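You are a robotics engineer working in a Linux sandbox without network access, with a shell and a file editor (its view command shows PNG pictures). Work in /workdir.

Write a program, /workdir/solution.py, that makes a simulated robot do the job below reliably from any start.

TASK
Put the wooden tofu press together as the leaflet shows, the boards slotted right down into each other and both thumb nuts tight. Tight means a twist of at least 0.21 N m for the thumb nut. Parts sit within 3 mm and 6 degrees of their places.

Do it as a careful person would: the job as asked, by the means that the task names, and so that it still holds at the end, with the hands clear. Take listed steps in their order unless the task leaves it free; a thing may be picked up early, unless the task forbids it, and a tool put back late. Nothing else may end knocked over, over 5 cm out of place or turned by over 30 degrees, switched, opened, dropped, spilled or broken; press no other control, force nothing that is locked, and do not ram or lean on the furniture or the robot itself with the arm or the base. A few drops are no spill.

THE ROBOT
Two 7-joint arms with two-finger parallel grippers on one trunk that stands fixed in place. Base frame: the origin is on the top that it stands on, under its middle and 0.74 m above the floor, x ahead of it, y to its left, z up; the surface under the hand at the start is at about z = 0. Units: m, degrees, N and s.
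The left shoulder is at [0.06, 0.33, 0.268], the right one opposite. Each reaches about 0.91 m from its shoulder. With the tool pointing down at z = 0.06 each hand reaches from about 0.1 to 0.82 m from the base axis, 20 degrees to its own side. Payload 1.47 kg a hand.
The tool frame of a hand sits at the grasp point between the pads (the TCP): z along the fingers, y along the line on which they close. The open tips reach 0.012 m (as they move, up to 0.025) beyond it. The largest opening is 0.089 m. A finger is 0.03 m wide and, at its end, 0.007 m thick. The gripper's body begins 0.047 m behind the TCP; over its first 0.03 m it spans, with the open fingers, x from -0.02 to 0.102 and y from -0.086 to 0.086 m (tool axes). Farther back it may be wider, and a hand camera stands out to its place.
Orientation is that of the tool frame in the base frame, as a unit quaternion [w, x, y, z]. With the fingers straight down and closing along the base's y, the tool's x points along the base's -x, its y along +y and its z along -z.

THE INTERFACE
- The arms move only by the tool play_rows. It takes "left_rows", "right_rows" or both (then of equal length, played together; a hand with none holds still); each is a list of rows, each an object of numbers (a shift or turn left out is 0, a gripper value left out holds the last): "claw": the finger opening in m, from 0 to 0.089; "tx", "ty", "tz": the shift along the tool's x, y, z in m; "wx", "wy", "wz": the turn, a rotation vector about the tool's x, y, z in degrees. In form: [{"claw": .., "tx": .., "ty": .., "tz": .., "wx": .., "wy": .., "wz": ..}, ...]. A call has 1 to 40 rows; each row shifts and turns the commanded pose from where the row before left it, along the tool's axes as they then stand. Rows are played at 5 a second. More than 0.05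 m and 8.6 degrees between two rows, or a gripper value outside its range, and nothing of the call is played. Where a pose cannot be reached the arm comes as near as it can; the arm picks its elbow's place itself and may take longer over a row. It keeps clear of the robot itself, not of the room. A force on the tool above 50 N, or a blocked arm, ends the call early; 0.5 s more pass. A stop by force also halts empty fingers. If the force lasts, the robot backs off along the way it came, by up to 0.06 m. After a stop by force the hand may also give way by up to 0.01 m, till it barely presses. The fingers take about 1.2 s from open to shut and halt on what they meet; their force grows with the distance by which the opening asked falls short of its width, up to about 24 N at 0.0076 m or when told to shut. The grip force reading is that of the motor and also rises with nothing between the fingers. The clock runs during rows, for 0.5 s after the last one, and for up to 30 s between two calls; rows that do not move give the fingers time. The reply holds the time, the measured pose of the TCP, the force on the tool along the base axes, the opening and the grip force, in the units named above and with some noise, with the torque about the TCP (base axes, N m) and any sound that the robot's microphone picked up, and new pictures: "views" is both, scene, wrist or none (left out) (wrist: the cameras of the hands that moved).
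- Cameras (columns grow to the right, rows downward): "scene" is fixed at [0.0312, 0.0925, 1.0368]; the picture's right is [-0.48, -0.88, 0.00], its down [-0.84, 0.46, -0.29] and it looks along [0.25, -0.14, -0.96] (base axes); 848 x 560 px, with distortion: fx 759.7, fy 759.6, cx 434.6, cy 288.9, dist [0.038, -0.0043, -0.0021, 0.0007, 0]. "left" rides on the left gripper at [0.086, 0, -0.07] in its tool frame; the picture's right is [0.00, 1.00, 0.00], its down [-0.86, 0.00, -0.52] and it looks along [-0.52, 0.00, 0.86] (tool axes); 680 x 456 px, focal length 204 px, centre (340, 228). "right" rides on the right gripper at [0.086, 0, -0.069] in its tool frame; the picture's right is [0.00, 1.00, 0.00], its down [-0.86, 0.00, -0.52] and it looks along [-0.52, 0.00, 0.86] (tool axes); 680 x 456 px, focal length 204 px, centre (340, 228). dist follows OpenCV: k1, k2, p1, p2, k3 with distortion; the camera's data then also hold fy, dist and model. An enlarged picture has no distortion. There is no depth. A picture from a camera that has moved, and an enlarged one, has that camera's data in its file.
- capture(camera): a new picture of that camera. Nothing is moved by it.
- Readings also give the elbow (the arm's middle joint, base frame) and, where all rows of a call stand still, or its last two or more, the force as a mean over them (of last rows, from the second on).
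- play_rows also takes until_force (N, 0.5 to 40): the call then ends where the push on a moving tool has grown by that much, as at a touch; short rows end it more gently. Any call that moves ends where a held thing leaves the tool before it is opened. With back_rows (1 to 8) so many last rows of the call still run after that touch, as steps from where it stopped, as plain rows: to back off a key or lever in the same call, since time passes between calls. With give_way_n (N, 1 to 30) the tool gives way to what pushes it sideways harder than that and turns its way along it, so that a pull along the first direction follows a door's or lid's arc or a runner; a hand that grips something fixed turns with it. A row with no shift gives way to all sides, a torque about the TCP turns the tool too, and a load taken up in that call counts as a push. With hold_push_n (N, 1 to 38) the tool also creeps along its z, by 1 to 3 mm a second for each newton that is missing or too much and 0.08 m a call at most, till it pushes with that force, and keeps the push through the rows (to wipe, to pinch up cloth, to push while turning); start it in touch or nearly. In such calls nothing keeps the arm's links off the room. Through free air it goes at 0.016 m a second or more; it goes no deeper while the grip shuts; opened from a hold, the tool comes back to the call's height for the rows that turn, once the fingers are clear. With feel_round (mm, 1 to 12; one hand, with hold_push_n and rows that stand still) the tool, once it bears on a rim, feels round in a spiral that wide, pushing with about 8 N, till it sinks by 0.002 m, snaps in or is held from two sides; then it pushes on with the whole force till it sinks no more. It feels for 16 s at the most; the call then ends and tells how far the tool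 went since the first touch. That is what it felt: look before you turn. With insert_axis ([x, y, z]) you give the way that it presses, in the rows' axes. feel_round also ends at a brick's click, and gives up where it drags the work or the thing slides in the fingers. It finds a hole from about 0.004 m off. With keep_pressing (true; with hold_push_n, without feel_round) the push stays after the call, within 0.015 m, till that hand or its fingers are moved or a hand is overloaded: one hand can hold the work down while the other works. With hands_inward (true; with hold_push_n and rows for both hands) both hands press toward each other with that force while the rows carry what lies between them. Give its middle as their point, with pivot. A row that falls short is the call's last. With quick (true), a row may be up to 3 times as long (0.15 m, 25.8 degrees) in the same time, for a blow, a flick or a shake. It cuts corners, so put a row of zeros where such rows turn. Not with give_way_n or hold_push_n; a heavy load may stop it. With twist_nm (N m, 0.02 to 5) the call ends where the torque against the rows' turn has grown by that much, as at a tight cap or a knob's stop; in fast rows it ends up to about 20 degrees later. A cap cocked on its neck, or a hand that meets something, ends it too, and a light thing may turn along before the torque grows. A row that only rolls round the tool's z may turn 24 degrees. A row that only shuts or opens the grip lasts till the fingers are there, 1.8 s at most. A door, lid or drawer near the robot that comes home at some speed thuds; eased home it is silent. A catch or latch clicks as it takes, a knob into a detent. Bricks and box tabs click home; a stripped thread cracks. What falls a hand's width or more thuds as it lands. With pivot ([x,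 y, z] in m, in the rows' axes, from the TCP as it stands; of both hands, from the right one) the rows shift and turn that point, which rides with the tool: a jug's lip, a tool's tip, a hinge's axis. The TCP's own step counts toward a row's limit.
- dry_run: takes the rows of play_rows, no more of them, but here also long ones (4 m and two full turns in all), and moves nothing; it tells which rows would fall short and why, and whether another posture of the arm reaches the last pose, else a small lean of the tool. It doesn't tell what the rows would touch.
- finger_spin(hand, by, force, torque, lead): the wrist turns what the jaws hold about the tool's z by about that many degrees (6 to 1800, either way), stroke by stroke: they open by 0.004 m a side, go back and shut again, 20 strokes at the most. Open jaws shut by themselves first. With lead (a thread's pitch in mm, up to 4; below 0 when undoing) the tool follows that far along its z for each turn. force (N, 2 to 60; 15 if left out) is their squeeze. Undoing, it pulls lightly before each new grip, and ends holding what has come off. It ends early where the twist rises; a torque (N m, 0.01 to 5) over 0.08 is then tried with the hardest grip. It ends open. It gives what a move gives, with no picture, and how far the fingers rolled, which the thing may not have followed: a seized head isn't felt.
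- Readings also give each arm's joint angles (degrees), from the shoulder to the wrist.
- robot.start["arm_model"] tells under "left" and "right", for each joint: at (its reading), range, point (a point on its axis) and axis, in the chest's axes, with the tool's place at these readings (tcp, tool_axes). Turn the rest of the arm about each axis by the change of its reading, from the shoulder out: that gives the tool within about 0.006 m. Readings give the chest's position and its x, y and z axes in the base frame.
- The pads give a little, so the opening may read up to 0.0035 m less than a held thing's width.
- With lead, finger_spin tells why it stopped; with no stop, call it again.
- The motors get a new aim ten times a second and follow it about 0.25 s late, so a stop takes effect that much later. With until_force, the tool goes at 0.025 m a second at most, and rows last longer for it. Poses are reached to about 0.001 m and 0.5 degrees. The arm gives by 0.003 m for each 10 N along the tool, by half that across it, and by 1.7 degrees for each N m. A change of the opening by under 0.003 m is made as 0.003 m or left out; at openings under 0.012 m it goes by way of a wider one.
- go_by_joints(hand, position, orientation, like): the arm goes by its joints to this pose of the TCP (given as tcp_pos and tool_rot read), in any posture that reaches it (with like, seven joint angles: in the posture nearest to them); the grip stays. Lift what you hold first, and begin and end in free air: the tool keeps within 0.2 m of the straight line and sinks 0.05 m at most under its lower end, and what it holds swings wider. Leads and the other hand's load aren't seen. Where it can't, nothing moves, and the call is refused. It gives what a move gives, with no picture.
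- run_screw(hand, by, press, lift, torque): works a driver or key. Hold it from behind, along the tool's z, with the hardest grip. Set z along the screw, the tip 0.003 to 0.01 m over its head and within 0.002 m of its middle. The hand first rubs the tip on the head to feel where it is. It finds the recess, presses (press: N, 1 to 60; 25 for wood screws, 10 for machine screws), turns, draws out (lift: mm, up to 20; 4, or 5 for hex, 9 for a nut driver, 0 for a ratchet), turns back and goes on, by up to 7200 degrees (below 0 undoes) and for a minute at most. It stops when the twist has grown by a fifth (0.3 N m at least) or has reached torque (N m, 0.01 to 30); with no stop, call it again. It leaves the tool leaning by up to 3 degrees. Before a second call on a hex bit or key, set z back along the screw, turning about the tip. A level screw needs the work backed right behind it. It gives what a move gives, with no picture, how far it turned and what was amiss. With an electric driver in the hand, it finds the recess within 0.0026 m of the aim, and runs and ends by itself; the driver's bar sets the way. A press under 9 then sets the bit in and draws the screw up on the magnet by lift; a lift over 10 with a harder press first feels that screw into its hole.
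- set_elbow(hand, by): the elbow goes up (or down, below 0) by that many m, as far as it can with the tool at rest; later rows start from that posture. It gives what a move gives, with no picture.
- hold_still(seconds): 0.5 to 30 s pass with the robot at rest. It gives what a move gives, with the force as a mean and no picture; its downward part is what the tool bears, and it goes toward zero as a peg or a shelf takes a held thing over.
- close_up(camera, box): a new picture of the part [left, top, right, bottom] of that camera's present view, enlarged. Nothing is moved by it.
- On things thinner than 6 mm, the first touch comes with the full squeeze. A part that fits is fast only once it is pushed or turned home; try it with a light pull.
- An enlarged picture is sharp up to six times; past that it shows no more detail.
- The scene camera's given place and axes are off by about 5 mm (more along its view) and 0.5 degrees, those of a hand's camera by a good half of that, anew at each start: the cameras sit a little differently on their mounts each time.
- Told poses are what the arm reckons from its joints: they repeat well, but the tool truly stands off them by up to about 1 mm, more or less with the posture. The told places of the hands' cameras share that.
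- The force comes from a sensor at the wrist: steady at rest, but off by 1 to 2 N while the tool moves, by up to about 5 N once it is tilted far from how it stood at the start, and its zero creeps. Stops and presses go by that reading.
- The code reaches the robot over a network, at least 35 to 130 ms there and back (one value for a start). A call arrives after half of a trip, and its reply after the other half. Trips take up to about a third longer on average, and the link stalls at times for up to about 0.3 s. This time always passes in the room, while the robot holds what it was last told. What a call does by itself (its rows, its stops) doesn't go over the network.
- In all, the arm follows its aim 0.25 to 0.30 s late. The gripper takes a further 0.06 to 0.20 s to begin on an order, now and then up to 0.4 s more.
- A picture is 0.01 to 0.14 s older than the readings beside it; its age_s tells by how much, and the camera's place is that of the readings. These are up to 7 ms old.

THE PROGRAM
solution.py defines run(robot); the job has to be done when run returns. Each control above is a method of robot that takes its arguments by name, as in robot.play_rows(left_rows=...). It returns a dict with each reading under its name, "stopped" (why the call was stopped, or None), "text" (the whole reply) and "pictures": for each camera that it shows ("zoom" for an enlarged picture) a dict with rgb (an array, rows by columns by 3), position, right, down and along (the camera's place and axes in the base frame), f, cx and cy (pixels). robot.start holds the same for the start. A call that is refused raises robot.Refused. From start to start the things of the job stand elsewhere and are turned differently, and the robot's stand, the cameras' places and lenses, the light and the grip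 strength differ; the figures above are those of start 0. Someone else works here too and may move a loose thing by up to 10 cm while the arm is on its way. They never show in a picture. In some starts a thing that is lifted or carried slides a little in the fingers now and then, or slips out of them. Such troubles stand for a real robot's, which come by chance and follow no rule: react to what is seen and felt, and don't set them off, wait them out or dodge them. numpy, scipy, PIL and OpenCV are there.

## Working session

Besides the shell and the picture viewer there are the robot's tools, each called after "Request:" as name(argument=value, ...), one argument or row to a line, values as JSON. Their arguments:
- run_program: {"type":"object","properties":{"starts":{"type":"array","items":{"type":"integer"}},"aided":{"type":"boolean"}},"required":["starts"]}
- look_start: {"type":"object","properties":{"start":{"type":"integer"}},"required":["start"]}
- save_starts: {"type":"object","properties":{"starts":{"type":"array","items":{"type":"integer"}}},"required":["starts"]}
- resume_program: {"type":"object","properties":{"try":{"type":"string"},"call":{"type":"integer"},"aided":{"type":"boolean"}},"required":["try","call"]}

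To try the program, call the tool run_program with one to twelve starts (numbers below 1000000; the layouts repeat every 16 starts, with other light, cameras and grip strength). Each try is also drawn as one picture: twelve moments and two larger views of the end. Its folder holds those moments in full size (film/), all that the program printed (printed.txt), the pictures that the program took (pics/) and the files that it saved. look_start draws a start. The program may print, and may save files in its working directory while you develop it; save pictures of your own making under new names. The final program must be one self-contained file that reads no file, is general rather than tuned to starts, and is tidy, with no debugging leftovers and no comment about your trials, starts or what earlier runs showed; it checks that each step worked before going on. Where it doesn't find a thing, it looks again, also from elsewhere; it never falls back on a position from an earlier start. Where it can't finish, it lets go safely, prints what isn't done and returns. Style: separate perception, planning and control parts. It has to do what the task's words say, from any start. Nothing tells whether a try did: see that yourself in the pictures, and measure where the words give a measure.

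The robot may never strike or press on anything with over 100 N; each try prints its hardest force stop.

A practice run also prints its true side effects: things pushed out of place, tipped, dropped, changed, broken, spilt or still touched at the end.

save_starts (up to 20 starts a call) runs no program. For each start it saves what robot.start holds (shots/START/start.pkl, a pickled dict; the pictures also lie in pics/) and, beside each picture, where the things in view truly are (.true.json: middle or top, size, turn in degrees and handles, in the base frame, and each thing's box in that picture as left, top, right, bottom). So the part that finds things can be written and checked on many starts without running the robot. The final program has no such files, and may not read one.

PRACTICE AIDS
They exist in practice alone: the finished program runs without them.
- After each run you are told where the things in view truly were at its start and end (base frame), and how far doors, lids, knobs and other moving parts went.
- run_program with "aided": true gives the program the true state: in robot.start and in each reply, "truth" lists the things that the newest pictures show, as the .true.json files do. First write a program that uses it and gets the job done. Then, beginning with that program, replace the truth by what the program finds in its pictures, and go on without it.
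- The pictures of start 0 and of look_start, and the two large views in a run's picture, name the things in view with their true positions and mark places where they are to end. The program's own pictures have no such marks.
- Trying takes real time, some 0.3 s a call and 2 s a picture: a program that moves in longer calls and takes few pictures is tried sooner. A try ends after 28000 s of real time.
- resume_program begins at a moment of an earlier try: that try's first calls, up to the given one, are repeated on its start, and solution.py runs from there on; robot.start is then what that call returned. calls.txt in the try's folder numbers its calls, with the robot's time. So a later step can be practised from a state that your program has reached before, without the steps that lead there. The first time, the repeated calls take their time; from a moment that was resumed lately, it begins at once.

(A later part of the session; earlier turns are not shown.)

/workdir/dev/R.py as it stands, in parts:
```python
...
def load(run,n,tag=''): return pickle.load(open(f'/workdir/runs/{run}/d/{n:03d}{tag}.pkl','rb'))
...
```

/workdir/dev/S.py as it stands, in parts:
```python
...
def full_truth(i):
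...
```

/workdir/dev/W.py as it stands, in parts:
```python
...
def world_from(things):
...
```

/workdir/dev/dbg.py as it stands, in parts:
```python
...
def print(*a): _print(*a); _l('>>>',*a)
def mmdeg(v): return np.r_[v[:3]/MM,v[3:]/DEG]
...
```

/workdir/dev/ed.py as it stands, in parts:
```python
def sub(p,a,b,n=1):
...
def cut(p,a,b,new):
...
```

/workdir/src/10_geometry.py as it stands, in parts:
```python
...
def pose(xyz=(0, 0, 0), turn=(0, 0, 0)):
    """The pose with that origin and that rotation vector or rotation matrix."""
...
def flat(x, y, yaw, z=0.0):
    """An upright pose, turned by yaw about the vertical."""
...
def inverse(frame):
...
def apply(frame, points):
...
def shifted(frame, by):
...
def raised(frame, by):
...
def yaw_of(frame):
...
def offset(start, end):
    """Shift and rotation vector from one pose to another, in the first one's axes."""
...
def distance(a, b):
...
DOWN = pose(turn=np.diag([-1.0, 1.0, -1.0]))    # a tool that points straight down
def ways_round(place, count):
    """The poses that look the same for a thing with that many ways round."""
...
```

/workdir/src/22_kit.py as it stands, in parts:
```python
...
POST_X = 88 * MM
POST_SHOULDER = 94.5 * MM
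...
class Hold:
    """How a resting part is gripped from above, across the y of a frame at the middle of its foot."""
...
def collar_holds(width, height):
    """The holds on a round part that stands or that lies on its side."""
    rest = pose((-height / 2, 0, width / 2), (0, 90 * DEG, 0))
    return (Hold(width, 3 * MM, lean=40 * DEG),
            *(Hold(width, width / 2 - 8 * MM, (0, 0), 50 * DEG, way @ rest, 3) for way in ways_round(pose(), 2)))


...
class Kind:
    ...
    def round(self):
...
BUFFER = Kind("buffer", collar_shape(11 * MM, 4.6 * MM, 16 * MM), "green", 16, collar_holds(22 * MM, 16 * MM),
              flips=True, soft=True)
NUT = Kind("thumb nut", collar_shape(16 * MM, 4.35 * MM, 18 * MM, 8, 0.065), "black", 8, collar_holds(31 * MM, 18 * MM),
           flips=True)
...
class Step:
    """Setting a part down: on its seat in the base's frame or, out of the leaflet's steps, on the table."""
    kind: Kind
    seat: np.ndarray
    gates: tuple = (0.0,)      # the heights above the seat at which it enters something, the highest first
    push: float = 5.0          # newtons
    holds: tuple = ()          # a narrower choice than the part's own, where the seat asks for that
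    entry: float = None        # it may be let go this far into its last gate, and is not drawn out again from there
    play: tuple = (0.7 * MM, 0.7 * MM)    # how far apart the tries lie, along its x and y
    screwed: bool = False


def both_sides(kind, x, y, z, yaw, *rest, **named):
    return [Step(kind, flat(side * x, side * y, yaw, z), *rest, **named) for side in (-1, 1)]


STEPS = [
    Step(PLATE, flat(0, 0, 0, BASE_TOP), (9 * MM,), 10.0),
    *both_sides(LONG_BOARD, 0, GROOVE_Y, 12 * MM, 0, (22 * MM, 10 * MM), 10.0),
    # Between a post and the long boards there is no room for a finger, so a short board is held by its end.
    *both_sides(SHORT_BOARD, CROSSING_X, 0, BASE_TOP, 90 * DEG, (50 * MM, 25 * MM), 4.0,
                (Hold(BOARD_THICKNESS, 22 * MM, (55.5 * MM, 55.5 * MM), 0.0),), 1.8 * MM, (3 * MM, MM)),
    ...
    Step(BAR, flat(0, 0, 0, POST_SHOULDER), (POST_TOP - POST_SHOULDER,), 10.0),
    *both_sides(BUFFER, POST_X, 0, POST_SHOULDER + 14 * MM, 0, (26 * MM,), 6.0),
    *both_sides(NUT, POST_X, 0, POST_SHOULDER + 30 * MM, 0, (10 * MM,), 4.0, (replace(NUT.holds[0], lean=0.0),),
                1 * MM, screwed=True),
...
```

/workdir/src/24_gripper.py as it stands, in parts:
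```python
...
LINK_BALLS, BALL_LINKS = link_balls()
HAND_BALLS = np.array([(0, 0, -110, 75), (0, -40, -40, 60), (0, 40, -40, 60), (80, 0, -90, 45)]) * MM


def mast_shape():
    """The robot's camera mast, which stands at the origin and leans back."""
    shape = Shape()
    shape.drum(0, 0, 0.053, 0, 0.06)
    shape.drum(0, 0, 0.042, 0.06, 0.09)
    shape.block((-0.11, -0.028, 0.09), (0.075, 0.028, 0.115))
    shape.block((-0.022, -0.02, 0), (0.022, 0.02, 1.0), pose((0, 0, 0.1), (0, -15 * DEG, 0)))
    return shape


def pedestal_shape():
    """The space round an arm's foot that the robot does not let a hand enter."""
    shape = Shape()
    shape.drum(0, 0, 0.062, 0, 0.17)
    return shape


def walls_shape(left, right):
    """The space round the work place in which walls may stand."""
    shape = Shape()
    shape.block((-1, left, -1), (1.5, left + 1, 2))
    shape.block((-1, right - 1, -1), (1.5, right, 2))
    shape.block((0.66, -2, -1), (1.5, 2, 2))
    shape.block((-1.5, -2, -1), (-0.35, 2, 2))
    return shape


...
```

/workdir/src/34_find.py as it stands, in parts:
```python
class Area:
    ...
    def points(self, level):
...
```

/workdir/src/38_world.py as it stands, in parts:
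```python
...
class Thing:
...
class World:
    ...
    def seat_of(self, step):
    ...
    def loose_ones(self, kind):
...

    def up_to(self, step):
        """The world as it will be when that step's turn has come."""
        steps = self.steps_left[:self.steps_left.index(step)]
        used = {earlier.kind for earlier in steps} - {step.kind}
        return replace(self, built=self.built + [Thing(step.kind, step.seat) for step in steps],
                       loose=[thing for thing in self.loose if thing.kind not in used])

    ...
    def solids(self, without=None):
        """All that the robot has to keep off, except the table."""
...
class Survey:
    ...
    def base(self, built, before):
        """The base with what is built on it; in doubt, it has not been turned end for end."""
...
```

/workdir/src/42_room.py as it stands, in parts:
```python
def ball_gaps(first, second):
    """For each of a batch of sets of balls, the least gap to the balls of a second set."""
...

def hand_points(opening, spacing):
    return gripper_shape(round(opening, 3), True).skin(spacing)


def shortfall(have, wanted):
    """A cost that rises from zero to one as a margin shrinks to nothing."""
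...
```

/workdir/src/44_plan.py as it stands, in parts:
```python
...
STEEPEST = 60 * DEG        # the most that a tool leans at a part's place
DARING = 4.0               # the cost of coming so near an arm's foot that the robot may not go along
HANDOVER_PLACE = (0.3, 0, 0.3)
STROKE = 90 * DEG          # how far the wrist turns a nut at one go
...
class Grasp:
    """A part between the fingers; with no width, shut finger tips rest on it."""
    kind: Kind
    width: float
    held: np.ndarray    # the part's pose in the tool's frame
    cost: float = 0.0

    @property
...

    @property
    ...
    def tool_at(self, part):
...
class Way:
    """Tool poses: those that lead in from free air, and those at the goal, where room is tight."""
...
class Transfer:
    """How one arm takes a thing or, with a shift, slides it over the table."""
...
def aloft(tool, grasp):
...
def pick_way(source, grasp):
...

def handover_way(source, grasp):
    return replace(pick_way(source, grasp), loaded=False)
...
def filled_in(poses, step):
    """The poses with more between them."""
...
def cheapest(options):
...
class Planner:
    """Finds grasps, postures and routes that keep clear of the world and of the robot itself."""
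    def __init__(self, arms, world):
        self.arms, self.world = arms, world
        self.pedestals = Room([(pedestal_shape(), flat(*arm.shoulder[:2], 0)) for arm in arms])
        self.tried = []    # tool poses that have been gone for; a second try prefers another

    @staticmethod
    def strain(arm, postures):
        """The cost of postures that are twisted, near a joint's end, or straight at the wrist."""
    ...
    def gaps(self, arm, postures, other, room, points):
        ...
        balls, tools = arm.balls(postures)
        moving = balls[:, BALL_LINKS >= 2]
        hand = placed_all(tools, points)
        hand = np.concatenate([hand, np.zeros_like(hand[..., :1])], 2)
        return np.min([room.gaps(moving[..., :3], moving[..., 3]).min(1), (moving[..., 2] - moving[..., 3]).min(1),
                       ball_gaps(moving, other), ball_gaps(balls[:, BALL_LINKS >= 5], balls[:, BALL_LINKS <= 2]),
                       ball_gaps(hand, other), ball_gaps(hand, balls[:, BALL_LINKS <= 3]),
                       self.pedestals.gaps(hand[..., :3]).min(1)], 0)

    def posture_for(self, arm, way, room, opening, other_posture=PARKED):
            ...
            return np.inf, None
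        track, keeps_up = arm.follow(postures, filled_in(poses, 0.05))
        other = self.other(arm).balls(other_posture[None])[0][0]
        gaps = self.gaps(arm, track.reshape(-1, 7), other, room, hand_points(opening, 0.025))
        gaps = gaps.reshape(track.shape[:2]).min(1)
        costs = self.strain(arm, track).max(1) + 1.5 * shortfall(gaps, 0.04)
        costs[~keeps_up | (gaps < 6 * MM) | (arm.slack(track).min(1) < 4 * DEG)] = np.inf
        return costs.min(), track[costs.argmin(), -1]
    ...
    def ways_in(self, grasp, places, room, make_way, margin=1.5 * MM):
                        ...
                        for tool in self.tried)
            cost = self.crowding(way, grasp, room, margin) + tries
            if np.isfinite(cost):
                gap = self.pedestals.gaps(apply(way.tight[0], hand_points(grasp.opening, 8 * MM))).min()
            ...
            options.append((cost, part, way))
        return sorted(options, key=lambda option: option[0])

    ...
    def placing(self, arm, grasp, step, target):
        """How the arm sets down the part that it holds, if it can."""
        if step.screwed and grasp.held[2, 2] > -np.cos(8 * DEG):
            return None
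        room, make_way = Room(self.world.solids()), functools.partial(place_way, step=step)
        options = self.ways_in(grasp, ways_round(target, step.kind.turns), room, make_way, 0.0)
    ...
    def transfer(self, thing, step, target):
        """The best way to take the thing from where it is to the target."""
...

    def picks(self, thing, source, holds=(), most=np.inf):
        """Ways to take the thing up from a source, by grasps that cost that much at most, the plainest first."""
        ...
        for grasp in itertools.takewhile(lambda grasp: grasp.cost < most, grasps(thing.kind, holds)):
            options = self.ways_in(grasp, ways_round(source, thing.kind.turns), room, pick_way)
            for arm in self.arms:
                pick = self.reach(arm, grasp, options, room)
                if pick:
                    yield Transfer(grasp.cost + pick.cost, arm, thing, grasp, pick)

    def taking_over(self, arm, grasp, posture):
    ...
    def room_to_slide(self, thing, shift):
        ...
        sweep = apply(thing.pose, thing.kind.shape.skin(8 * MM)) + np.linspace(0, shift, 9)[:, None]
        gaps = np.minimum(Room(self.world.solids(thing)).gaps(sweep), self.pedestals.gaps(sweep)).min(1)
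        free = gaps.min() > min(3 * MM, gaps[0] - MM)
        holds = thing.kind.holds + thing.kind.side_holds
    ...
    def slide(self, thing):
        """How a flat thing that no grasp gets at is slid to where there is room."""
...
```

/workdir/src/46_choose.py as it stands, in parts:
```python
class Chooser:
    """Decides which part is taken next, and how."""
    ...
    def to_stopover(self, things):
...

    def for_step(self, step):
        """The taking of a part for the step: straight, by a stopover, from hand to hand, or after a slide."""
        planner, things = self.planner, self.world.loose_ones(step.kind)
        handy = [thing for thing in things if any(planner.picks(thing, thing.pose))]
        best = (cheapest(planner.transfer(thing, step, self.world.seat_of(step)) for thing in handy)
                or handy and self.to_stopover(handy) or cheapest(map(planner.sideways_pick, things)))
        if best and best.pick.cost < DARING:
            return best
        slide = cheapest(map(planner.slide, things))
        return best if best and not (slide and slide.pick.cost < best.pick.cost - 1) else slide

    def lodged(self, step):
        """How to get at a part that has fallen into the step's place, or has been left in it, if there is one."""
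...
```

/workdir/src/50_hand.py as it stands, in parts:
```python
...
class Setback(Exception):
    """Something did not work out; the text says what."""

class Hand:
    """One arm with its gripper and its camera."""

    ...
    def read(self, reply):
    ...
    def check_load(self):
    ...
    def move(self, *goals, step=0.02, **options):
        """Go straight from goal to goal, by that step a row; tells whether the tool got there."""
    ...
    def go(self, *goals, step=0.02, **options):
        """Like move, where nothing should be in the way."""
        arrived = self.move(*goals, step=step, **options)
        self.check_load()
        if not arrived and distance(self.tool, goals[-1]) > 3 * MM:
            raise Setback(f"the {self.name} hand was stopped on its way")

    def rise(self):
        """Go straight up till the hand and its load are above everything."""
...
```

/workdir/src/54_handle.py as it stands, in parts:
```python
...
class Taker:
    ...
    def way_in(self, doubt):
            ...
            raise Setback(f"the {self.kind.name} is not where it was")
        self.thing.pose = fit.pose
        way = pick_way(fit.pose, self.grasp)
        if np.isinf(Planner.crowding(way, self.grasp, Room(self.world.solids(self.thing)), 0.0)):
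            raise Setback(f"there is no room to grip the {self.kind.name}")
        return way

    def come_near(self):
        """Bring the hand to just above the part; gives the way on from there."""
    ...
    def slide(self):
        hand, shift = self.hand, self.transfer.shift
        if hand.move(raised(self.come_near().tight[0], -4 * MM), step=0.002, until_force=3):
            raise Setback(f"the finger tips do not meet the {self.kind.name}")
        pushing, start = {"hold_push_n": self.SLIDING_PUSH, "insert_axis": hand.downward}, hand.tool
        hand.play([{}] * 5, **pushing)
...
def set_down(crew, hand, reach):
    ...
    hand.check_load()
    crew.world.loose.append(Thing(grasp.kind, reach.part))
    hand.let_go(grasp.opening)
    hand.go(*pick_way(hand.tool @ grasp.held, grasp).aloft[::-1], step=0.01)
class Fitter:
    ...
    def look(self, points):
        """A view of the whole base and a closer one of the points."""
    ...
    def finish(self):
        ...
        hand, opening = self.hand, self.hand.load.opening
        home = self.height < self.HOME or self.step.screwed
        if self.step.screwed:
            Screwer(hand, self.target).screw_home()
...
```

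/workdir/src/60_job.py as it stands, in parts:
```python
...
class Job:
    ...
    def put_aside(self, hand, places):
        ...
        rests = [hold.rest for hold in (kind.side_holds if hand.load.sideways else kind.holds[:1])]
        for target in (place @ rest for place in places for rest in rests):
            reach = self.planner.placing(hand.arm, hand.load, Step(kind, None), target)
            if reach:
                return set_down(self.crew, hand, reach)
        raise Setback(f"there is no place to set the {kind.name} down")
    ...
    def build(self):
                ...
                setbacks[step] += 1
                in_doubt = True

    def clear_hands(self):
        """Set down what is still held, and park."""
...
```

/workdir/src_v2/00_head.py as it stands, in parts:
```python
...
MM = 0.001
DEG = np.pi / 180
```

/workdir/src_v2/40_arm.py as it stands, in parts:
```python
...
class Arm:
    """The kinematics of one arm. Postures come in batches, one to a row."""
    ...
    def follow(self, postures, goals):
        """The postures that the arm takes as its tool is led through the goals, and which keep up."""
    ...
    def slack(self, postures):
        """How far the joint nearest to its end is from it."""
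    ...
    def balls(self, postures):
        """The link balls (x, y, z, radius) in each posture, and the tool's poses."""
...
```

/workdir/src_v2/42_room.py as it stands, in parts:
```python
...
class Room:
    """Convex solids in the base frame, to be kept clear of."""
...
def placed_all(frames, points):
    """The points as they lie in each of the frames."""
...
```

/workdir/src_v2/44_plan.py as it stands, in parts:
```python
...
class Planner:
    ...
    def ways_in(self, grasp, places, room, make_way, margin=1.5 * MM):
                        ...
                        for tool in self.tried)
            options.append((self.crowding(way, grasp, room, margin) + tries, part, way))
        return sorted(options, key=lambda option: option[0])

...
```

Request:
run_program(
  starts=[78],
  aided=true,
)

```text
start 78: the program ran to its end; ended at 199 s after 128 calls; force stops 0; side effects: none; picture: runs/041_start78/film.png
truly, at the start (base frame, m): tofu press base middle [0.255, -0.035, 0.067], turned -90.0 degrees; drain plate middle [0.113, 0.085, 0.006], turned -110.0 degrees; long side board middle [0.327, -0.207, 0.04], turned -172.0 degrees; short end board middle [0.338, -0.342, 0.035], turned -157.0 degrees; long side board middle [0.332, -0.249, 0.04], turned -172.0 degrees; short end board middle [0.354, -0.381, 0.035], turned -157.0 degrees; wooden plunger middle [0.406, 0.172, 0.029], turned -84.0 degrees; press bar middle [0.392, -0.005, 0.007], turned -108.0 degrees; rubber buffer middle [0.223, 0.2, 0.008], turned 175.0 degrees; rubber buffer middle [0.149, -0.022, 0.008], turned -129.0 degrees; thumb nut middle [0.132, -0.153, 0.009], turned -112.0 degrees; thumb nut middle [0.095, -0.249, 0.009], turned 70.0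 degrees; leaflet middle [0.589, -0.016, 0.133], turned -98.0 degrees; long board rack middle [0.33, -0.228, 0.01], turned -82.0 degrees; short board rack middle [0.346, -0.362, 0.01], turned -67.0 degrees; iron pot prong middle [0.345, 0.375, 0.044], turned -180.0 degrees
truly, at the end (base frame, m): tofu press base middle [0.255, -0.035, 0.067], turned -90.0 degrees; drain plate middle [0.113, 0.085, 0.006], turned -110.0 degrees; long side board middle [0.327, -0.207, 0.04], turned -172.0 degrees; short end board middle [0.338, -0.342, 0.035], turned -157.0 degrees; long side board middle [0.332, -0.249, 0.04], turned -172.0 degrees; short end board middle [0.354, -0.381, 0.035], turned -157.0 degrees; wooden plunger middle [0.406, 0.172, 0.029], turned -84.0 degrees; press bar middle [0.392, -0.005, 0.007], turned -108.0 degrees; rubber buffer middle [0.223, 0.2, 0.008], turned 175.0 degrees; rubber buffer middle [0.149, -0.022, 0.008], turned -129.0 degrees; thumb nut middle [0.132, -0.153, 0.009], turned -112.0 degrees; thumb nut middle [0.095, -0.249, 0.009], turned 70.0 degrees
```

```bash
cd /workdir; cut -c1-330 runs/041_start78/log.txt | tail -n +4 | grep -v SHORT
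```

```text
  28   30.3 right 30 0.008 cost 1.1 tcp [  99.58 -236.43   31.82] [119. -47. -55. 165. -29.  82.  28.] every row is in reach
  29   32.8     0 miss 0.3 [117. -45. -57. 170. -32.  77.  28.] ["right joints allow a turn about the tool's z of: [160.0, -240.0]"]
  30   34.2     1 miss 0.2 [117. -44. -59. 171. -34.  75.  29.] ["right joints allow a turn about the tool's z of: [30.0, -50.0]"]
  31   35.7     2 miss 1.0 [117. -44. -60. 172. -35.  73.  28.] ["right joints allow a turn about the tool's z of: [20.0, -30.0]"]
  32   37.1     3 miss 0.6 [116. -42. -62. 173. -37.  71.  28.] ["right joints allow a turn about the tool's z of: [10.0, -20.0]"]
  33   38.3     4 miss 0.6 [117. -40. -64. 174. -37.  68.  27.] ["right joints allow a turn about the tool's z of: [10.0, -20.0]"]
  34   39.5     5 miss 0.1 [120. -38. -66. 174. -38.  66.  28.] ["right joints allow a turn about the tool's z of: [20.0, -30.0]"]
  38   48.3 right 40 0.0 cost 0.5 tcp [  98.32 -239.89   31.5 ] [ 73. -15.  -4. 160.  -2.  76.   0.] every row is in reach
  39   50.8     0 miss 1.1 [ 73. -14.  -4. 164.  -2.  70.   0.] ["right joints allow a turn about the tool's z of: [180.0, -180.0]"]
  40   52.5     1 miss 0.6 [ 72. -14.  -4. 166.  -2.  68.   0.] ["right joints allow a turn about the tool's z of: [20.0, -40.0]"]
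  41   54.0     2 miss 0.3 [ 72. -13.  -4. 167.  -2.  66.   0.] ["right joints allow a turn about the tool's z of: [10.0, -20.0]"]
  42   55.4     3 miss 1.8 [ 72. -13.  -4. 168.  -2.  64.   0.] ["right joints allow a turn about the tool's z of: [0.0, -10.0]"]
  43   56.8     4 miss 8.0 [ 72. -12.  -4. 168.  -2.  64.   0.] ["right joints allow a turn about the tool's z of: [0.0, -10.0]"]
  47   65.2 right 50 0 cost 0.2 tcp [  99.69 -236.11   30.31] [ 66.   0.   3. 151.  -1.  80.  -0.] every row is in reach
  48   67.7     0 miss 1.0 [ 66.   0.   3. 156.  -1.  74.  -1.] ["right joints allow a turn about the tool's z of: [170.0, -170.0]"]
  49   69.3     1 miss 0.6 [ 66.   0.   3. 158.  -1.  72.  -0.] ["right joints allow a turn about the tool's z of: [170.0, -170.0]"]
  50   70.7     2 miss 0.9 [ 66.   0.   3. 159.  -1.  71.  -0.] ["right joints allow a turn about the tool's z of: [30.0, -40.0]"]
  51   72.2     3 miss 0.8 [ 66.   1.   3. 160.  -1.  69.  -0.] ["right joints allow a turn about the tool's z of: [0.0, -20.0]"]
  52   73.4     4 miss 1.0 [ 66.   2.   3. 160.  -1.  67.  -0.] ["right joints allow a turn about the tool's z of: [0.0, -20.0]"]
  53   74.7   stop right row 3:  F [0.  0.3 0. ] op 45.2 z 31.0
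  53   74.7     5 miss 0.8 [ 65.   4.   3. 160.  -1.  66.  -0.] ["right joints allow a turn about the tool's z of: [10.0, -20.0]", "stopped in row 3 (right hand): the force on the tool changed by as much as was asked; the commanded pose now lies on the row's line, as far along as the tool got"]
  55   80.2 right 20 no posture
  57   84.1 right 30 0 cost 1.5 tcp [  96.84 -243.95   31.82] [118. -49. -54. 166. -30.  84.  29.] right hand would fall short: row 1 (row 1: the arm would meet the robot's body; short by 0.008 m and 0.0 degrees; anothe
  58   86.7     0 miss 0.8 [116. -48. -57. 171. -33.  79.  29.] ["right joints allow a turn about the tool's z of: [30.0, -40.0]"]
  59   88.3     1 miss 0.3 [116. -47. -59. 172. -35.  77.  29.] ["right joints allow a turn about the tool's z of: [10.0, -20.0]"]
  60   89.7     2 miss 0.8 [115. -46. -60. 174. -37.  75.  29.] ["right joints allow a turn about the tool's z of: [0.0, -10.0]"]
  61   91.1     3 miss 7.2 [115. -46. -60. 174. -37.  75.  29.] ["right joints allow a turn about the tool's z of: [0.0, -10.0]"]
  70  108.7 left 30 0.008 cost 0.4 tcp [  99.58 -236.43   31.82] [100.  15. -15. 130.  64.  17.  98.] every row is in reach
  71  111.2     0 miss 0.4 [ 99.  21. -12. 126.  69.  16.  94.] ["left joints allow a turn about the tool's z of: [160.0, -80.0]"]
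  72  112.9     1 miss 0.7 [ 98.  23. -11. 124.  71.  15.  92.] ["left joints allow a turn about the tool's z of: [30.0, -50.0]"]
  73  114.3     2 miss 0.6 [ 99.  25. -12. 123.  75.  15.  89.] ["left joints allow a turn about the tool's z of: [20.0, -30.0]"]
  74  115.8     3 miss 0.5 [ 98.  26. -11. 121.  76.  15.  88.] ["left joints allow a turn about the tool's z of: [10.0, -20.0]"]
  75  117.1     4 miss 0.8 [ 98.  28. -10. 121.  76.  15.  88.] ["left joints allow a turn about the tool's z of: [10.0, -20.0]"]
  76  118.5     5 miss 1.1 [ 97.  29.  -9. 120.  80.  14.  84.] ["left joints allow a turn about the tool's z of: [20.0, -30.0]"]
  80  127.1 left 40 0.0 cost 0.6 tcp [  98.32 -239.89   31.5 ] [ 99.  15. -15. 130.  98.  19.  64.] every row is in reach
  81  129.6     0 miss 0.9 [101.  21. -16. 126. 103.  20.  61.] ["left joints allow a turn about the tool's z of: [240.0, -110.0]"]
  82  131.2     1 miss 0.3 [101.  24. -16. 124. 105.  21.  61.] ["left joints allow a turn about the tool's z of: [30.0, -40.0]"]
  83  132.7     2 miss 0.2 [101.  26. -16. 122. 106.  21.  59.] ["left joints allow a turn about the tool's z of: [10.0, -20.0]"]
  84  134.1     3 miss 1.7 [101.  27. -15. 121. 107.  21.  59.] ["left joints allow a turn about the tool's z of: [0.0, -10.0]"]
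  85  135.5     4 miss 8.8 [101.  27. -15. 121. 107.  21.  59.] ["left joints allow a turn about the tool's z of: [0.0, -10.0]"]
  89  144.2 left 50 0 cost 0.5 tcp [  99.69 -236.11   30.31] [ 87.  15.  -7. 134. 120.  28.  38.] every row is in reach
  90  146.7     0 miss 0.8 [ 88.  20.  -6. 129. 124.  27.  35.] ["left joints allow a turn about the tool's z of: [220.0, -220.0]"]
  91  148.1     1 miss 0.4 [ 88.  23.  -6. 127. 124.  28.  35.] ["left joints allow a turn about the tool's z of: [220.0, -220.0]"]
  92  149.5     2 miss 0.3 [ 88.  24.  -6. 125. 125.  28.  35.] ["left joints allow a turn about the tool's z of: [30.0, -40.0]"]
  93  151.0     3 miss 0.7 [ 88.  26.  -5. 124. 126.  28.  35.] ["left joints allow a turn about the tool's z of: [0.0, -20.0]"]
  94  152.2     4 miss 0.6 [ 88.  27.  -6. 124. 128.  29.  32.] ["left joints allow a turn about the tool's z of: [0.0, -20.0]"]
  95  153.4     5 miss 0.3 [ 88.  28.  -6. 123. 128.  28.  33.] ["left joints allow a turn about the tool's z of: [10.0, -20.0]"]
 100  163.9 left 20 0.01 cost 0.4 tcp [  99.59 -236.4    31.26] [ 90.  16.  -6. 125.  26.  23. 132.] every row is in reach
 101  166.4     0 miss 1.4 [ 91.  21.  -6. 123.  31.  20. 128.] ["left joints allow a turn about the tool's z of: [60.0, -60.0]"]
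 102  168.0     1 miss 1.0 [ 90.  23.  -4. 123.  32.  18. 127.] ["left joints allow a turn about the tool's z of: [30.0, -40.0]"]
 103  169.5     2 miss 0.6 [ 90.  24.  -4. 122.  33.  18. 126.] ["left joints allow a turn about the tool's z of: [20.0, -30.0]"]
 104  170.9     3 miss 0.3 [ 90.  26.  -4. 121.  33.  17. 126.] ["left joints allow a turn about the tool's z of: [10.0, -30.0]"]
 105  172.1     4 miss 0.6 [ 89.  27.  -3. 121.  34.  16. 126.] ["left joints allow a turn about the tool's z of: [20.0, -30.0]"]
 106  173.4     5 miss 0.8 [ 89.  28.  -2. 121.  34.  16. 125.] ["left joints allow a turn about the tool's z of: [20.0, -40.0]"]
 110  181.4 left 30 0 cost 0.7 tcp [  96.84 -243.95   31.82] [ 98.  16. -12. 128.  61.  16. 100.] left hand would fall short: row 1 (row 1: the arm would meet the robot's body; short by 0.006 m and 0.0 degrees; another
 111  184.0     0 miss 1.3 [ 96.  21.  -9. 124.  68.  15.  95.] ["left joints allow a turn about the tool's z of: [30.0, -40.0]"]
 112  185.6     1 miss 0.5 [ 98.  24. -10. 123.  70.  16.  94.] ["left joints allow a turn about the tool's z of: [10.0, -20.0]"]
 113  187.0     2 miss 0.4 [ 97.  26.  -9. 122.  72.  14.  92.] ["left joints allow a turn about the tool's z of: [0.0, -10.0]"]
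 114  188.1     3 miss 6.5 [ 97.  26.  -9. 121.  72.  14.  92.] ["left hand out of reach, approached as far as the arm can: row 2 (row 2: the arm would meet the robot's body; short by 0.003 m and 0.0 degrees)", "left joints allow a turn about the tool's z of: [0.0, -10.0]"]
```

```bash
cd /workdir; cp -r src src_v3; cat > /tmp/e.py <<'E'
exec(open('/workdir/dev/ed.py').read())
cut('24_gripper.py','def pedestal_shape():','def walls_shape','')
sub('24_gripper.py','''def mast_shape():''','''def mast_shape():''')
sub('24_gripper.py','''(80, 0, -90, 45)]) * MM
''','''(80, 0, -90, 45)]) * MM
# The space round an arm's foot that the robot keeps its hands out of, from the point under the shoulder.
FOOT_BALLS = np.array([(16, 0, z, 63.5) for z in range(0, 76, 15)] + [(0, 0, z, 57) for z in range(90, 171, 20)]) * MM
''')
sub('42_room.py','''def hand_points(''','''def as_balls(points):
    return np.concatenate([points, np.zeros_like(points[..., :1])], -1)


def hand_points(''')
sub('44_plan.py','''DARING = 4.0               # the cost of coming so near an arm's foot that the robot may not go along
''','')
sub('44_plan.py','''        self.pedestals = Room([(pedestal_shape(), flat(*arm.shoulder[:2], 0)) for arm in arms])
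''','''        self.feet = np.vstack([FOOT_BALLS + (*arm.shoulder[:2], 0, 0) for arm in arms])
''')
sub('44_plan.py','''        moving = balls[:, BALL_LINKS >= 2]
        hand = placed_all(tools, points)
        hand = np.concatenate([hand, np.zeros_like(hand[..., :1])], 2)
''','''        moving, hand = balls[:, BALL_LINKS >= 2], as_balls(placed_all(tools, points))
''')
sub('44_plan.py','''                       ball_gaps(hand, other), ball_gaps(hand, balls[:, BALL_LINKS <= 3]),
                       self.pedestals.gaps(hand[..., :3]).min(1)], 0)
''','''                       ball_gaps(hand, np.r_[other, self.feet]), ball_gaps(hand, balls[:, BALL_LINKS <= 3])], 0)

    def tracks(self, arm, postures, poses, room, opening, other_posture, margin):
        """What it costs to lead the tool through the poses from each posture, and the postures at the end."""
        track, keeps_up = arm.follow(postures, filled_in(poses, 0.05))
        other = self.other(arm).balls(other_posture[None])[0][0]
        gaps = self.gaps(arm, track.reshape(-1, 7), other, room, hand_points(opening, 0.025))
        gaps = gaps.reshape(track.shape[:2]).min(1)
        costs = self.strain(arm, track).max(1) + 1.5 * shortfall(gaps, 0.04)
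        costs[~keeps_up | (gaps < margin) | (arm.slack(track).min(1) < 4 * DEG)] = np.inf
        return costs, track[:, -1]
''')
cut('44_plan.py','''        track, keeps_up = arm.follow(postures, filled_in(poses, 0.05))
        other = self.other(arm).balls(other_posture[None])[0][0]
        gaps = self.gaps(arm, track.reshape(-1, 7), other, room, hand_points(opening, 0.025))
        gaps = gaps.reshape(track.shape[:2]).min(1)
        costs = self.strain(arm, track).max(1) + 1.5 * shortfall(gaps, 0.04)
        costs[~keeps_up | (gaps < 6 * MM)''','''    @staticmethod
    def crowding''','''        costs, ends = self.tracks(arm, postures, poses, room, opening, other_posture, 6 * MM)
        return costs.min(), ends[costs.argmin()]

''')
cut('44_plan.py','''            cost = self.crowding(way, grasp, room, margin) + tries
''','''        return sorted(options, key=lambda option: option[0])''','''            options.append((self.crowding(way, grasp, room, margin) + tries, part, way))
''')
sub('44_plan.py','''        if step.screwed and grasp.held[2, 2] > -np.cos(8 * DEG):
            return None
''','''        if not step.accepts(grasp.held):
            return None
''')
sub('44_plan.py','''    def picks(self, thing, source, holds=(), most=np.inf):''','''    def picks(self, thing, source, holds=(), most=np.inf, make_way=pick_way):''')
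sub('44_plan.py','''ways_round(source, thing.kind.turns), room, pick_way)
            for arm in self.arms:
                pick = self.reach(arm, grasp, options, room)
                if pick:
                    yield Transfer(grasp.cost + pick.cost, arm, thing, grasp, pick)
''','''ways_round(source, thing.kind.turns), room, make_way)
            for arm in self.arms:
                pick = self.reach(arm, grasp, options, room)
                if pick:
                    yield Transfer(grasp.cost + pick.cost, arm, thing, grasp, pick)

    def closer_look(self, thing):
        """A way to take the thing that is only known to be free as far as the first close look."""
        return cheapest(itertools.islice(self.picks(thing, thing.pose, make_way=look_way), 12))

    def still_free(self, transfer, way, posture, other_posture):
        """Whether an arm that has come near a thing can go on along the way, now that this is known exactly."""
        room, grasp = Room(self.world.solids(transfer.thing)), transfer.grasp
        poses = way.aloft[1:] + way.tight
        costs, _ = self.tracks(transfer.arm, posture[None], poses, room, grasp.opening, other_posture, 4.5 * MM)
        return np.isfinite(costs[0] + self.crowding(way, grasp, room, 0.0))
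''')
sub('44_plan.py','''def handover_way(''','''def look_way(source, grasp):
    top, hover, _ = pick_way(source, grasp).aloft
    return Way([top, hover], [hover], loaded=False)


def handover_way(''')
sub('44_plan.py','''        gaps = np.minimum(Room(self.world.solids(thing)).gaps(sweep), self.pedestals.gaps(sweep)).min(1)
''','''        gaps = np.minimum(Room(self.world.solids(thing)).gaps(sweep).min(1), ball_gaps(as_balls(sweep), self.feet))
''')
cut('46_choose.py','''    def for_step(self, step):''','''    def lodged(''','''    def for_step(self, step):
        """The taking of a part for the step: straight, by a stopover, from hand to hand, or after a look or a slide."""
        planner, things = self.planner, self.world.loose_ones(step.kind)
        handy = [thing for thing in things if any(planner.picks(thing, thing.pose))]
        return (cheapest(planner.transfer(thing, step, self.world.seat_of(step)) for thing in handy)
                or (handy and self.to_stopover(handy))
                or cheapest(map(planner.sideways_pick, things))
                or cheapest(planner.closer_look(thing) for thing in things if not thing.examined)
                or cheapest(map(planner.slide, things)))

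''')
sub('38_world.py','''    kind: Kind
    pose: np.ndarray
''','''    kind: Kind
    pose: np.ndarray
    examined: bool = False    # its pose comes from a close look
''')
sub('22_kit.py','''    """The holds on a round part that stands or that lies on its side."""''','''    """The holds on a round part: standing, standing where there is room on one side only, or on its side."""''')
sub('22_kit.py','''    return (Hold(width, 3 * MM, lean=40 * DEG),
''','''    return (Hold(width, 3 * MM, lean=50 * DEG), Hold(width, 3 * MM, (5 * MM, 10 * MM), cost=0.5),
''')
sub('22_kit.py','''    screwed: bool = False

''','''    screwed: bool = False

    def accepts(self, held):
        """Whether a round part that has this pose in the tool's frame is held straight enough for the step."""
        if not (self.kind.round and self.holds):
            return True
        return -held[2, 2] > np.cos(self.holds[0].lean + 8 * DEG) and not (self.screwed and abs(held[0, 3]) > 3.5 * MM)

''')
sub('22_kit.py','''    *both_sides(BUFFER, POST_X, 0, POST_SHOULDER + 14 * MM, 0, (26 * MM,), 6.0),
''','''    # A hand that leans more would show its camera too little of the base.
    *both_sides(BUFFER, POST_X, 0, POST_SHOULDER + 14 * MM, 0, (26 * MM,), 6.0,
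                (replace(BUFFER.holds[0], lean=10 * DEG),), 16 * MM),
''')
sub('50_hand.py','''class Hand:
''','''class Misfit(Setback):
    """A close look has shown that a plan does not fit; nothing has been disturbed."""


class Hand:
''')
sub('50_hand.py','''        arrived = self.move(*goals, step=step, **options)
        self.check_load()
''','''        arrived = self.move(*goals, step=step, **options)
        if not (arrived or self.stopped) and distance(self.tool, goals[-1]) < 12 * MM:    # a push had bent the arm
            arrived = self.move(goals[-1], step=step, **options)
        self.check_load()
''')
sub('54_handle.py','''        self.thing.pose = fit.pose
        way = pick_way(fit.pose, self.grasp)
        if np.isinf(Planner.crowding(way, self.grasp, Room(self.world.solids(self.thing)), 0.0)):
            raise Setback(f"there is no room to grip the {self.kind.name}")
        return way
''','''        self.thing.pose, self.thing.examined = fit.pose, True
        way = pick_way(fit.pose, self.grasp)
        if not self.crew.planner.still_free(self.transfer, way, self.hand.posture, self.crew.other(self.hand).posture):
            self.hand.rise()
            raise Misfit(f"there is no room to grip the {self.kind.name} that way")
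        return way
''')
sub('54_handle.py','''        if hand.move(raised(self.come_near().tight[0], -4 * MM), step=0.002, until_force=3):
''','''        hand.move(raised(self.come_near().tight[0], -4 * MM), step=0.002, until_force=3)
        if not hand.stopped:
''')
sub('54_handle.py','''    crew.world.loose.append(Thing(grasp.kind, reach.part))
''','''    foot = apply(reach.part, grasp.kind.corners)[:, 2].min()
    crew.world.loose.append(Thing(grasp.kind, raised(reach.part, -foot)))
''')
sub('54_handle.py','''        home = self.height < self.HOME or self.step.screwed
''','''        home = self.height < self.HOME or self.kind.round
''')
sub('60_job.py','''        for target in (place @ rest for place in places for rest in rests):
            reach = self.planner.placing(hand.arm, hand.load, Step(kind, None), target)
''','''        for target in (place @ rest for place in places for rest in rests):
            tips = apply(hand.load.tool_at(target), hand_points(hand.load.opening, 5 * MM))[:, 2].min()
            reach = self.planner.placing(hand.arm, hand.load, Step(kind, None), raised(target, max(0.0, -tips)))
''')
sub('60_job.py','''                in_doubt = True

''','''                in_doubt = not isinstance(setback, Misfit) or bool(self.crew.carrier)

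''')
E
python3 /tmp/e.py; python3 dev/build.py dev/dbg.py; grep -v "lined\|lowered\|SLOW\|held6" runs/037_start73/log.txt | grep -B8 -A4 "no room" | cut -c1-300; cat dev/L.py dev/W.py | head -40
```

```text
2701 lines
 141  235.7   see#50 base s0.71 w0.51 n188 [ 0.27  0.08 -0.15 -0.    0.02 -0.01] ERR [ 0.3 -0.8  1.2]
 148  249.2   stop right row 13:  F [-0.7  0.   0.4] op 8.1 z 76.7
 150  249.2   see#51 held0.5 s0.93 w0.78 n237 [-0.5  -0.19  0.09  0.   -0.3  -0.28] ERR [ 0.4 -0.1  0.5]
 150  249.2   see#53 base s0.75 w0.59 n172 [-0.06  0.13 -0.13  0.01  0.01 -0.05] ERR [ 0.3 -0.7  1.1]
 154  253.4   see#54 base s0.76 w0.61 n286 [-0.24 -0.19  0.12 -0.01  0.04  0.04] ERR [ 0.1 -0.8  1.2]
 154  253.4   see#55 seated s0.96 w0.63 n406 [ 0.16  0.23 -0.17  0.3  -0.46 -0.02] ERR [ 0.7 -0.1  0. ]
 155  256.3 == TAKE short board right cost 3.6 [ 239.55 -599.21   10.  ] grasp [-55.5   0. ]
 161  268.3   see#56 loose s0.97 w0.78 n99 [-3.33  6.02 -0.1   0.    0.   -0.02] ERR [-0.7 -0.7 -0.1]
 161  268.3 >>> Setback: there is no room to grip the short board.
 179  276.2 SURVEY#57 True [('base', 269.0, -250.0, 90), ('short b', 252.0, -559.0, 163), ('short b', 239.0, -599.0, 163), ('plunger', 445.0, 26.0, 98), ('press b', 390.0, -174.0, 101), ('buffer', 327.0, -14.0, 0), ('buffer', 437.0, -326.0, 0), ('thumb n', 110.0, -258.0, -8), ('thumb n', 115.0, -443
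 179  276.2 == TAKE short board right cost 3.8 [ 251.54 -558.85   10.03] grasp [-55.5   0. ]
 185  318.1   see#58 loose s0.81 w0.77 n118 [ 2.74 -6.09 -0.11  0.    0.   -0.1 ] ERR [ 0.2  0.3 -0.1]
 188  323.7   see#59 loose s0.94 w0.92 n89 [-0.18 -0.29 -0.11  0.    0.    0.06] ERR [ 0.   0.  -0.2]
import glob,sys,pickle,json,os,time
sys.path.insert(0,'/workdir')
from mont import mont
for _f in sorted(glob.glob('/workdir/src/*.py')): exec(compile(open(_f).read(),_f,'exec'))
np.set_printoptions(precision=3,suppress=True,linewidth=200)
def draw(view,items,blockers=(),scale=1):
    im=cv2.resize(np.clip(view.rgb[...,::-1],0,255).astype(np.uint8),None,fx=scale,fy=scale,interpolation=cv2.INTER_CUBIC)
    for shape,place,*b in items:
        pts,pix,nrm=seen_edges(view,shape,place,b[0] if b else blockers)
        if not len(pts): continue
        way,c=nearest_edges(view,pix,nrm,1.5)
        for p,w,k in zip(pix,way,c):
            col=(0,255,0) if abs(w)<1.3 and k>EDGE_CONTRAST else (0,0,255)
            cv2.circle(im,tuple(np.round(((p+.5)*scale-.5)*16).astype(int)),int(16*1.0),col,-1,cv2.LINE_AA,4)
    return im
def mmdeg(v): return np.r_[v[:3]/MM,v[3:]/DEG]
def truth(i):
    d={}
    for c in ['scene','left','right']:
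        for t in json.load(open(f'/workdir/shots/{i%16}/pics/000_{c}.true.json'))['things']: d[(t['name'],tuple(t['centre']))]=t
    return list(d.values())
def tpose(t): return flat(t['centre'][0],t['centre'][1],t['yaw']*DEG,t['foot_top_z'][0])
def shape_fit(make,p0,obs,sig,iters=6,width=(4,3,2,1.5,1.5,1.5)):
    """dev: fit shape parameters together with a free pose per (view,pose)."""
    p=np.array(p0,float); poses=[o[1].copy() for o in obs]; n=len(p)
    for w in width:
        sh=make(p); H=np.eye(n)/(3*MM)**2; g=-(p-p0)/(3*MM)**2; keep=[]
        shs=[make(p+1e-6*e) for e in np.eye(n)]
        for k,o in enumerate(obs):
            v=o[0]; T=poses[k]; bl=o[2] if len(o)>2 else ()
            pts,pix,nrm=seen_edges(v,sh,T,bl)
            if len(pts)<10: keep.append(None); continue
            eye=apply(inverse(T),v.eye); allp=apply(T,sh.edges_from(eye)[0])
            from scipy.spatial import cKDTree
            idx=cKDTree(allp).query(pts)[1]
            Js=[]
            for s2 in shs:
                q=s2.edges_from(eye)[0]
                q=apply(T,q); q=q[idx] if len(q)==len(allp) else q[cKDTree(q).query(pts)[1]]
                Js.append(np.clip(((v.project(q)-pix)*nrm).sum(1)/1e-6,-3e4,3e4))
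```

```bash
cd /workdir; export OMP_NUM_THREADS=1; cat > /tmp/e.py <<'E'
exec(open('/workdir/dev/ed.py').read())
sub('38_world.py','''    def up_to(self, step):''','''    def correct(self, thing, place):
        """Take in a close look; neighbours that have only been seen from afar will be off in the same way."""
        shift = (place - thing.pose)[:3, 3] * (1, 1, 0)
        for other in self.loose + self.standing:
            if not (thing.examined or other.examined) and distance(other.pose, place) < 0.1:
                other.pose = shifted(other.pose, shift)
        thing.pose, thing.examined = place, True

    def up_to(self, step):''')
sub('54_handle.py','''        self.thing.pose, self.thing.examined = fit.pose, True
''','''        self.world.correct(self.thing, fit.pose)
''')
E
python3 /tmp/e.py; python3 dev/build.py dev/dbg.py; cat > /tmp/t.py <<'E'
exec(open('dev/S.py').read())
i=int(sys.argv[1]);s=pickle.load(open(f'shots/{i}/start.pkl','rb')); w0=world_from(full_truth(i)); chest=pose(s['chest position'])
for d in ((0,0),(2,-2),(-1,-6)):
    w=copy.deepcopy(w0) if 0 else w0.up_to(STEPS[-1]); t=min(w.loose,key=lambda t:np.linalg.norm(t.pose[:2,3]-(.06,-.33))); t=Thing(NUT,shifted(t.pose,(d[0]*MM,d[1]*MM,0))); w.loose=[t]
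    arms=[Arm(s['arm_model'][h],chest) for h in('left','right')]; P=Planner(arms,w); C=Chooser(P); t0=time.time()
    ps=list(itertools.islice(P.picks(t,t.pose),6))
    print(i,d,[(int(p.arm.side),round(float(p.cost),2),*mmdeg(offset(DOWN,inverse(p.grasp.held)))[[0,4]].round().tolist(),round(yaw_of(p.pick.part)/DEG)) for p in ps])
    p=C.for_step(STEPS[-1]); print('   ->',p and (int(p.arm.side),round(float(p.cost),2),mmdeg(offset(DOWN,inverse(p.grasp.held)))[[0,4]].round().tolist(),p.shift),'%.0fs'%(time.time()-t0),flush=True)
E
(python3 /tmp/t.py 9 & python3 /tmp/t.py 14; wait)
```

```text
2709 lines
9 (0, 0) [(1, 2.34, 8.0, -20.0, -102), (1, 2.13, 13.0, -20.0, -102), (1, 2.45, -14.0, 50.0, 78), (-1, 2.58, -14.0, 50.0, 78), (1, 2.73, 10.0, -30.0, -102), (-1, 2.81, 10.0, -30.0, -102)]
   -> (1, 2.44, [13.0, -20.0], None) 46s
14 (0, 0) [(1, 2.3, 8.0, -20.0, -110), (1, 2.1, 13.0, -20.0, -110), (1, 2.63, -14.0, 50.0, 70), (-1, 2.57, -14.0, 50.0, 70), (1, 2.58, 10.0, -30.0, -110), (-1, 2.85, 10.0, -30.0, -110)]
   -> (1, 2.1, [13.0, -20.0], None) 49s
9 (2, -2) [(1, 2.22, 13.0, -20.0, -102), (1, 2.61, 15.0, -30.0, -102), (-1, 2.57, 15.0, -30.0, -102), (1, 4.22, 13.0, -20.0, -102), (1, 4.6, 15.0, -30.0, -102), (-1, 4.55, 15.0, -30.0, -102)]
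   -> (1, 2.53, [13.0, -20.0], None) 66s
14 (2, -2) [(1, 2.14, 13.0, -20.0, -110), (1, 2.42, 15.0, -30.0, -110), (-1, 2.61, 15.0, -30.0, -110), (1, 4.13, 13.0, -20.0, -110), (1, 4.41, 15.0, -30.0, -110), (-1, 4.59, 15.0, -30.0, -110)]
   -> (1, 2.14, [13.0, -20.0], None) 70s
9 (-1, -6) []
   -> (-1, 0.81, [10.0, -40.0], None) 76s
14 (-1, -6) []
   -> (-1, 0.81, [10.0, -40.0], None) 83s
```

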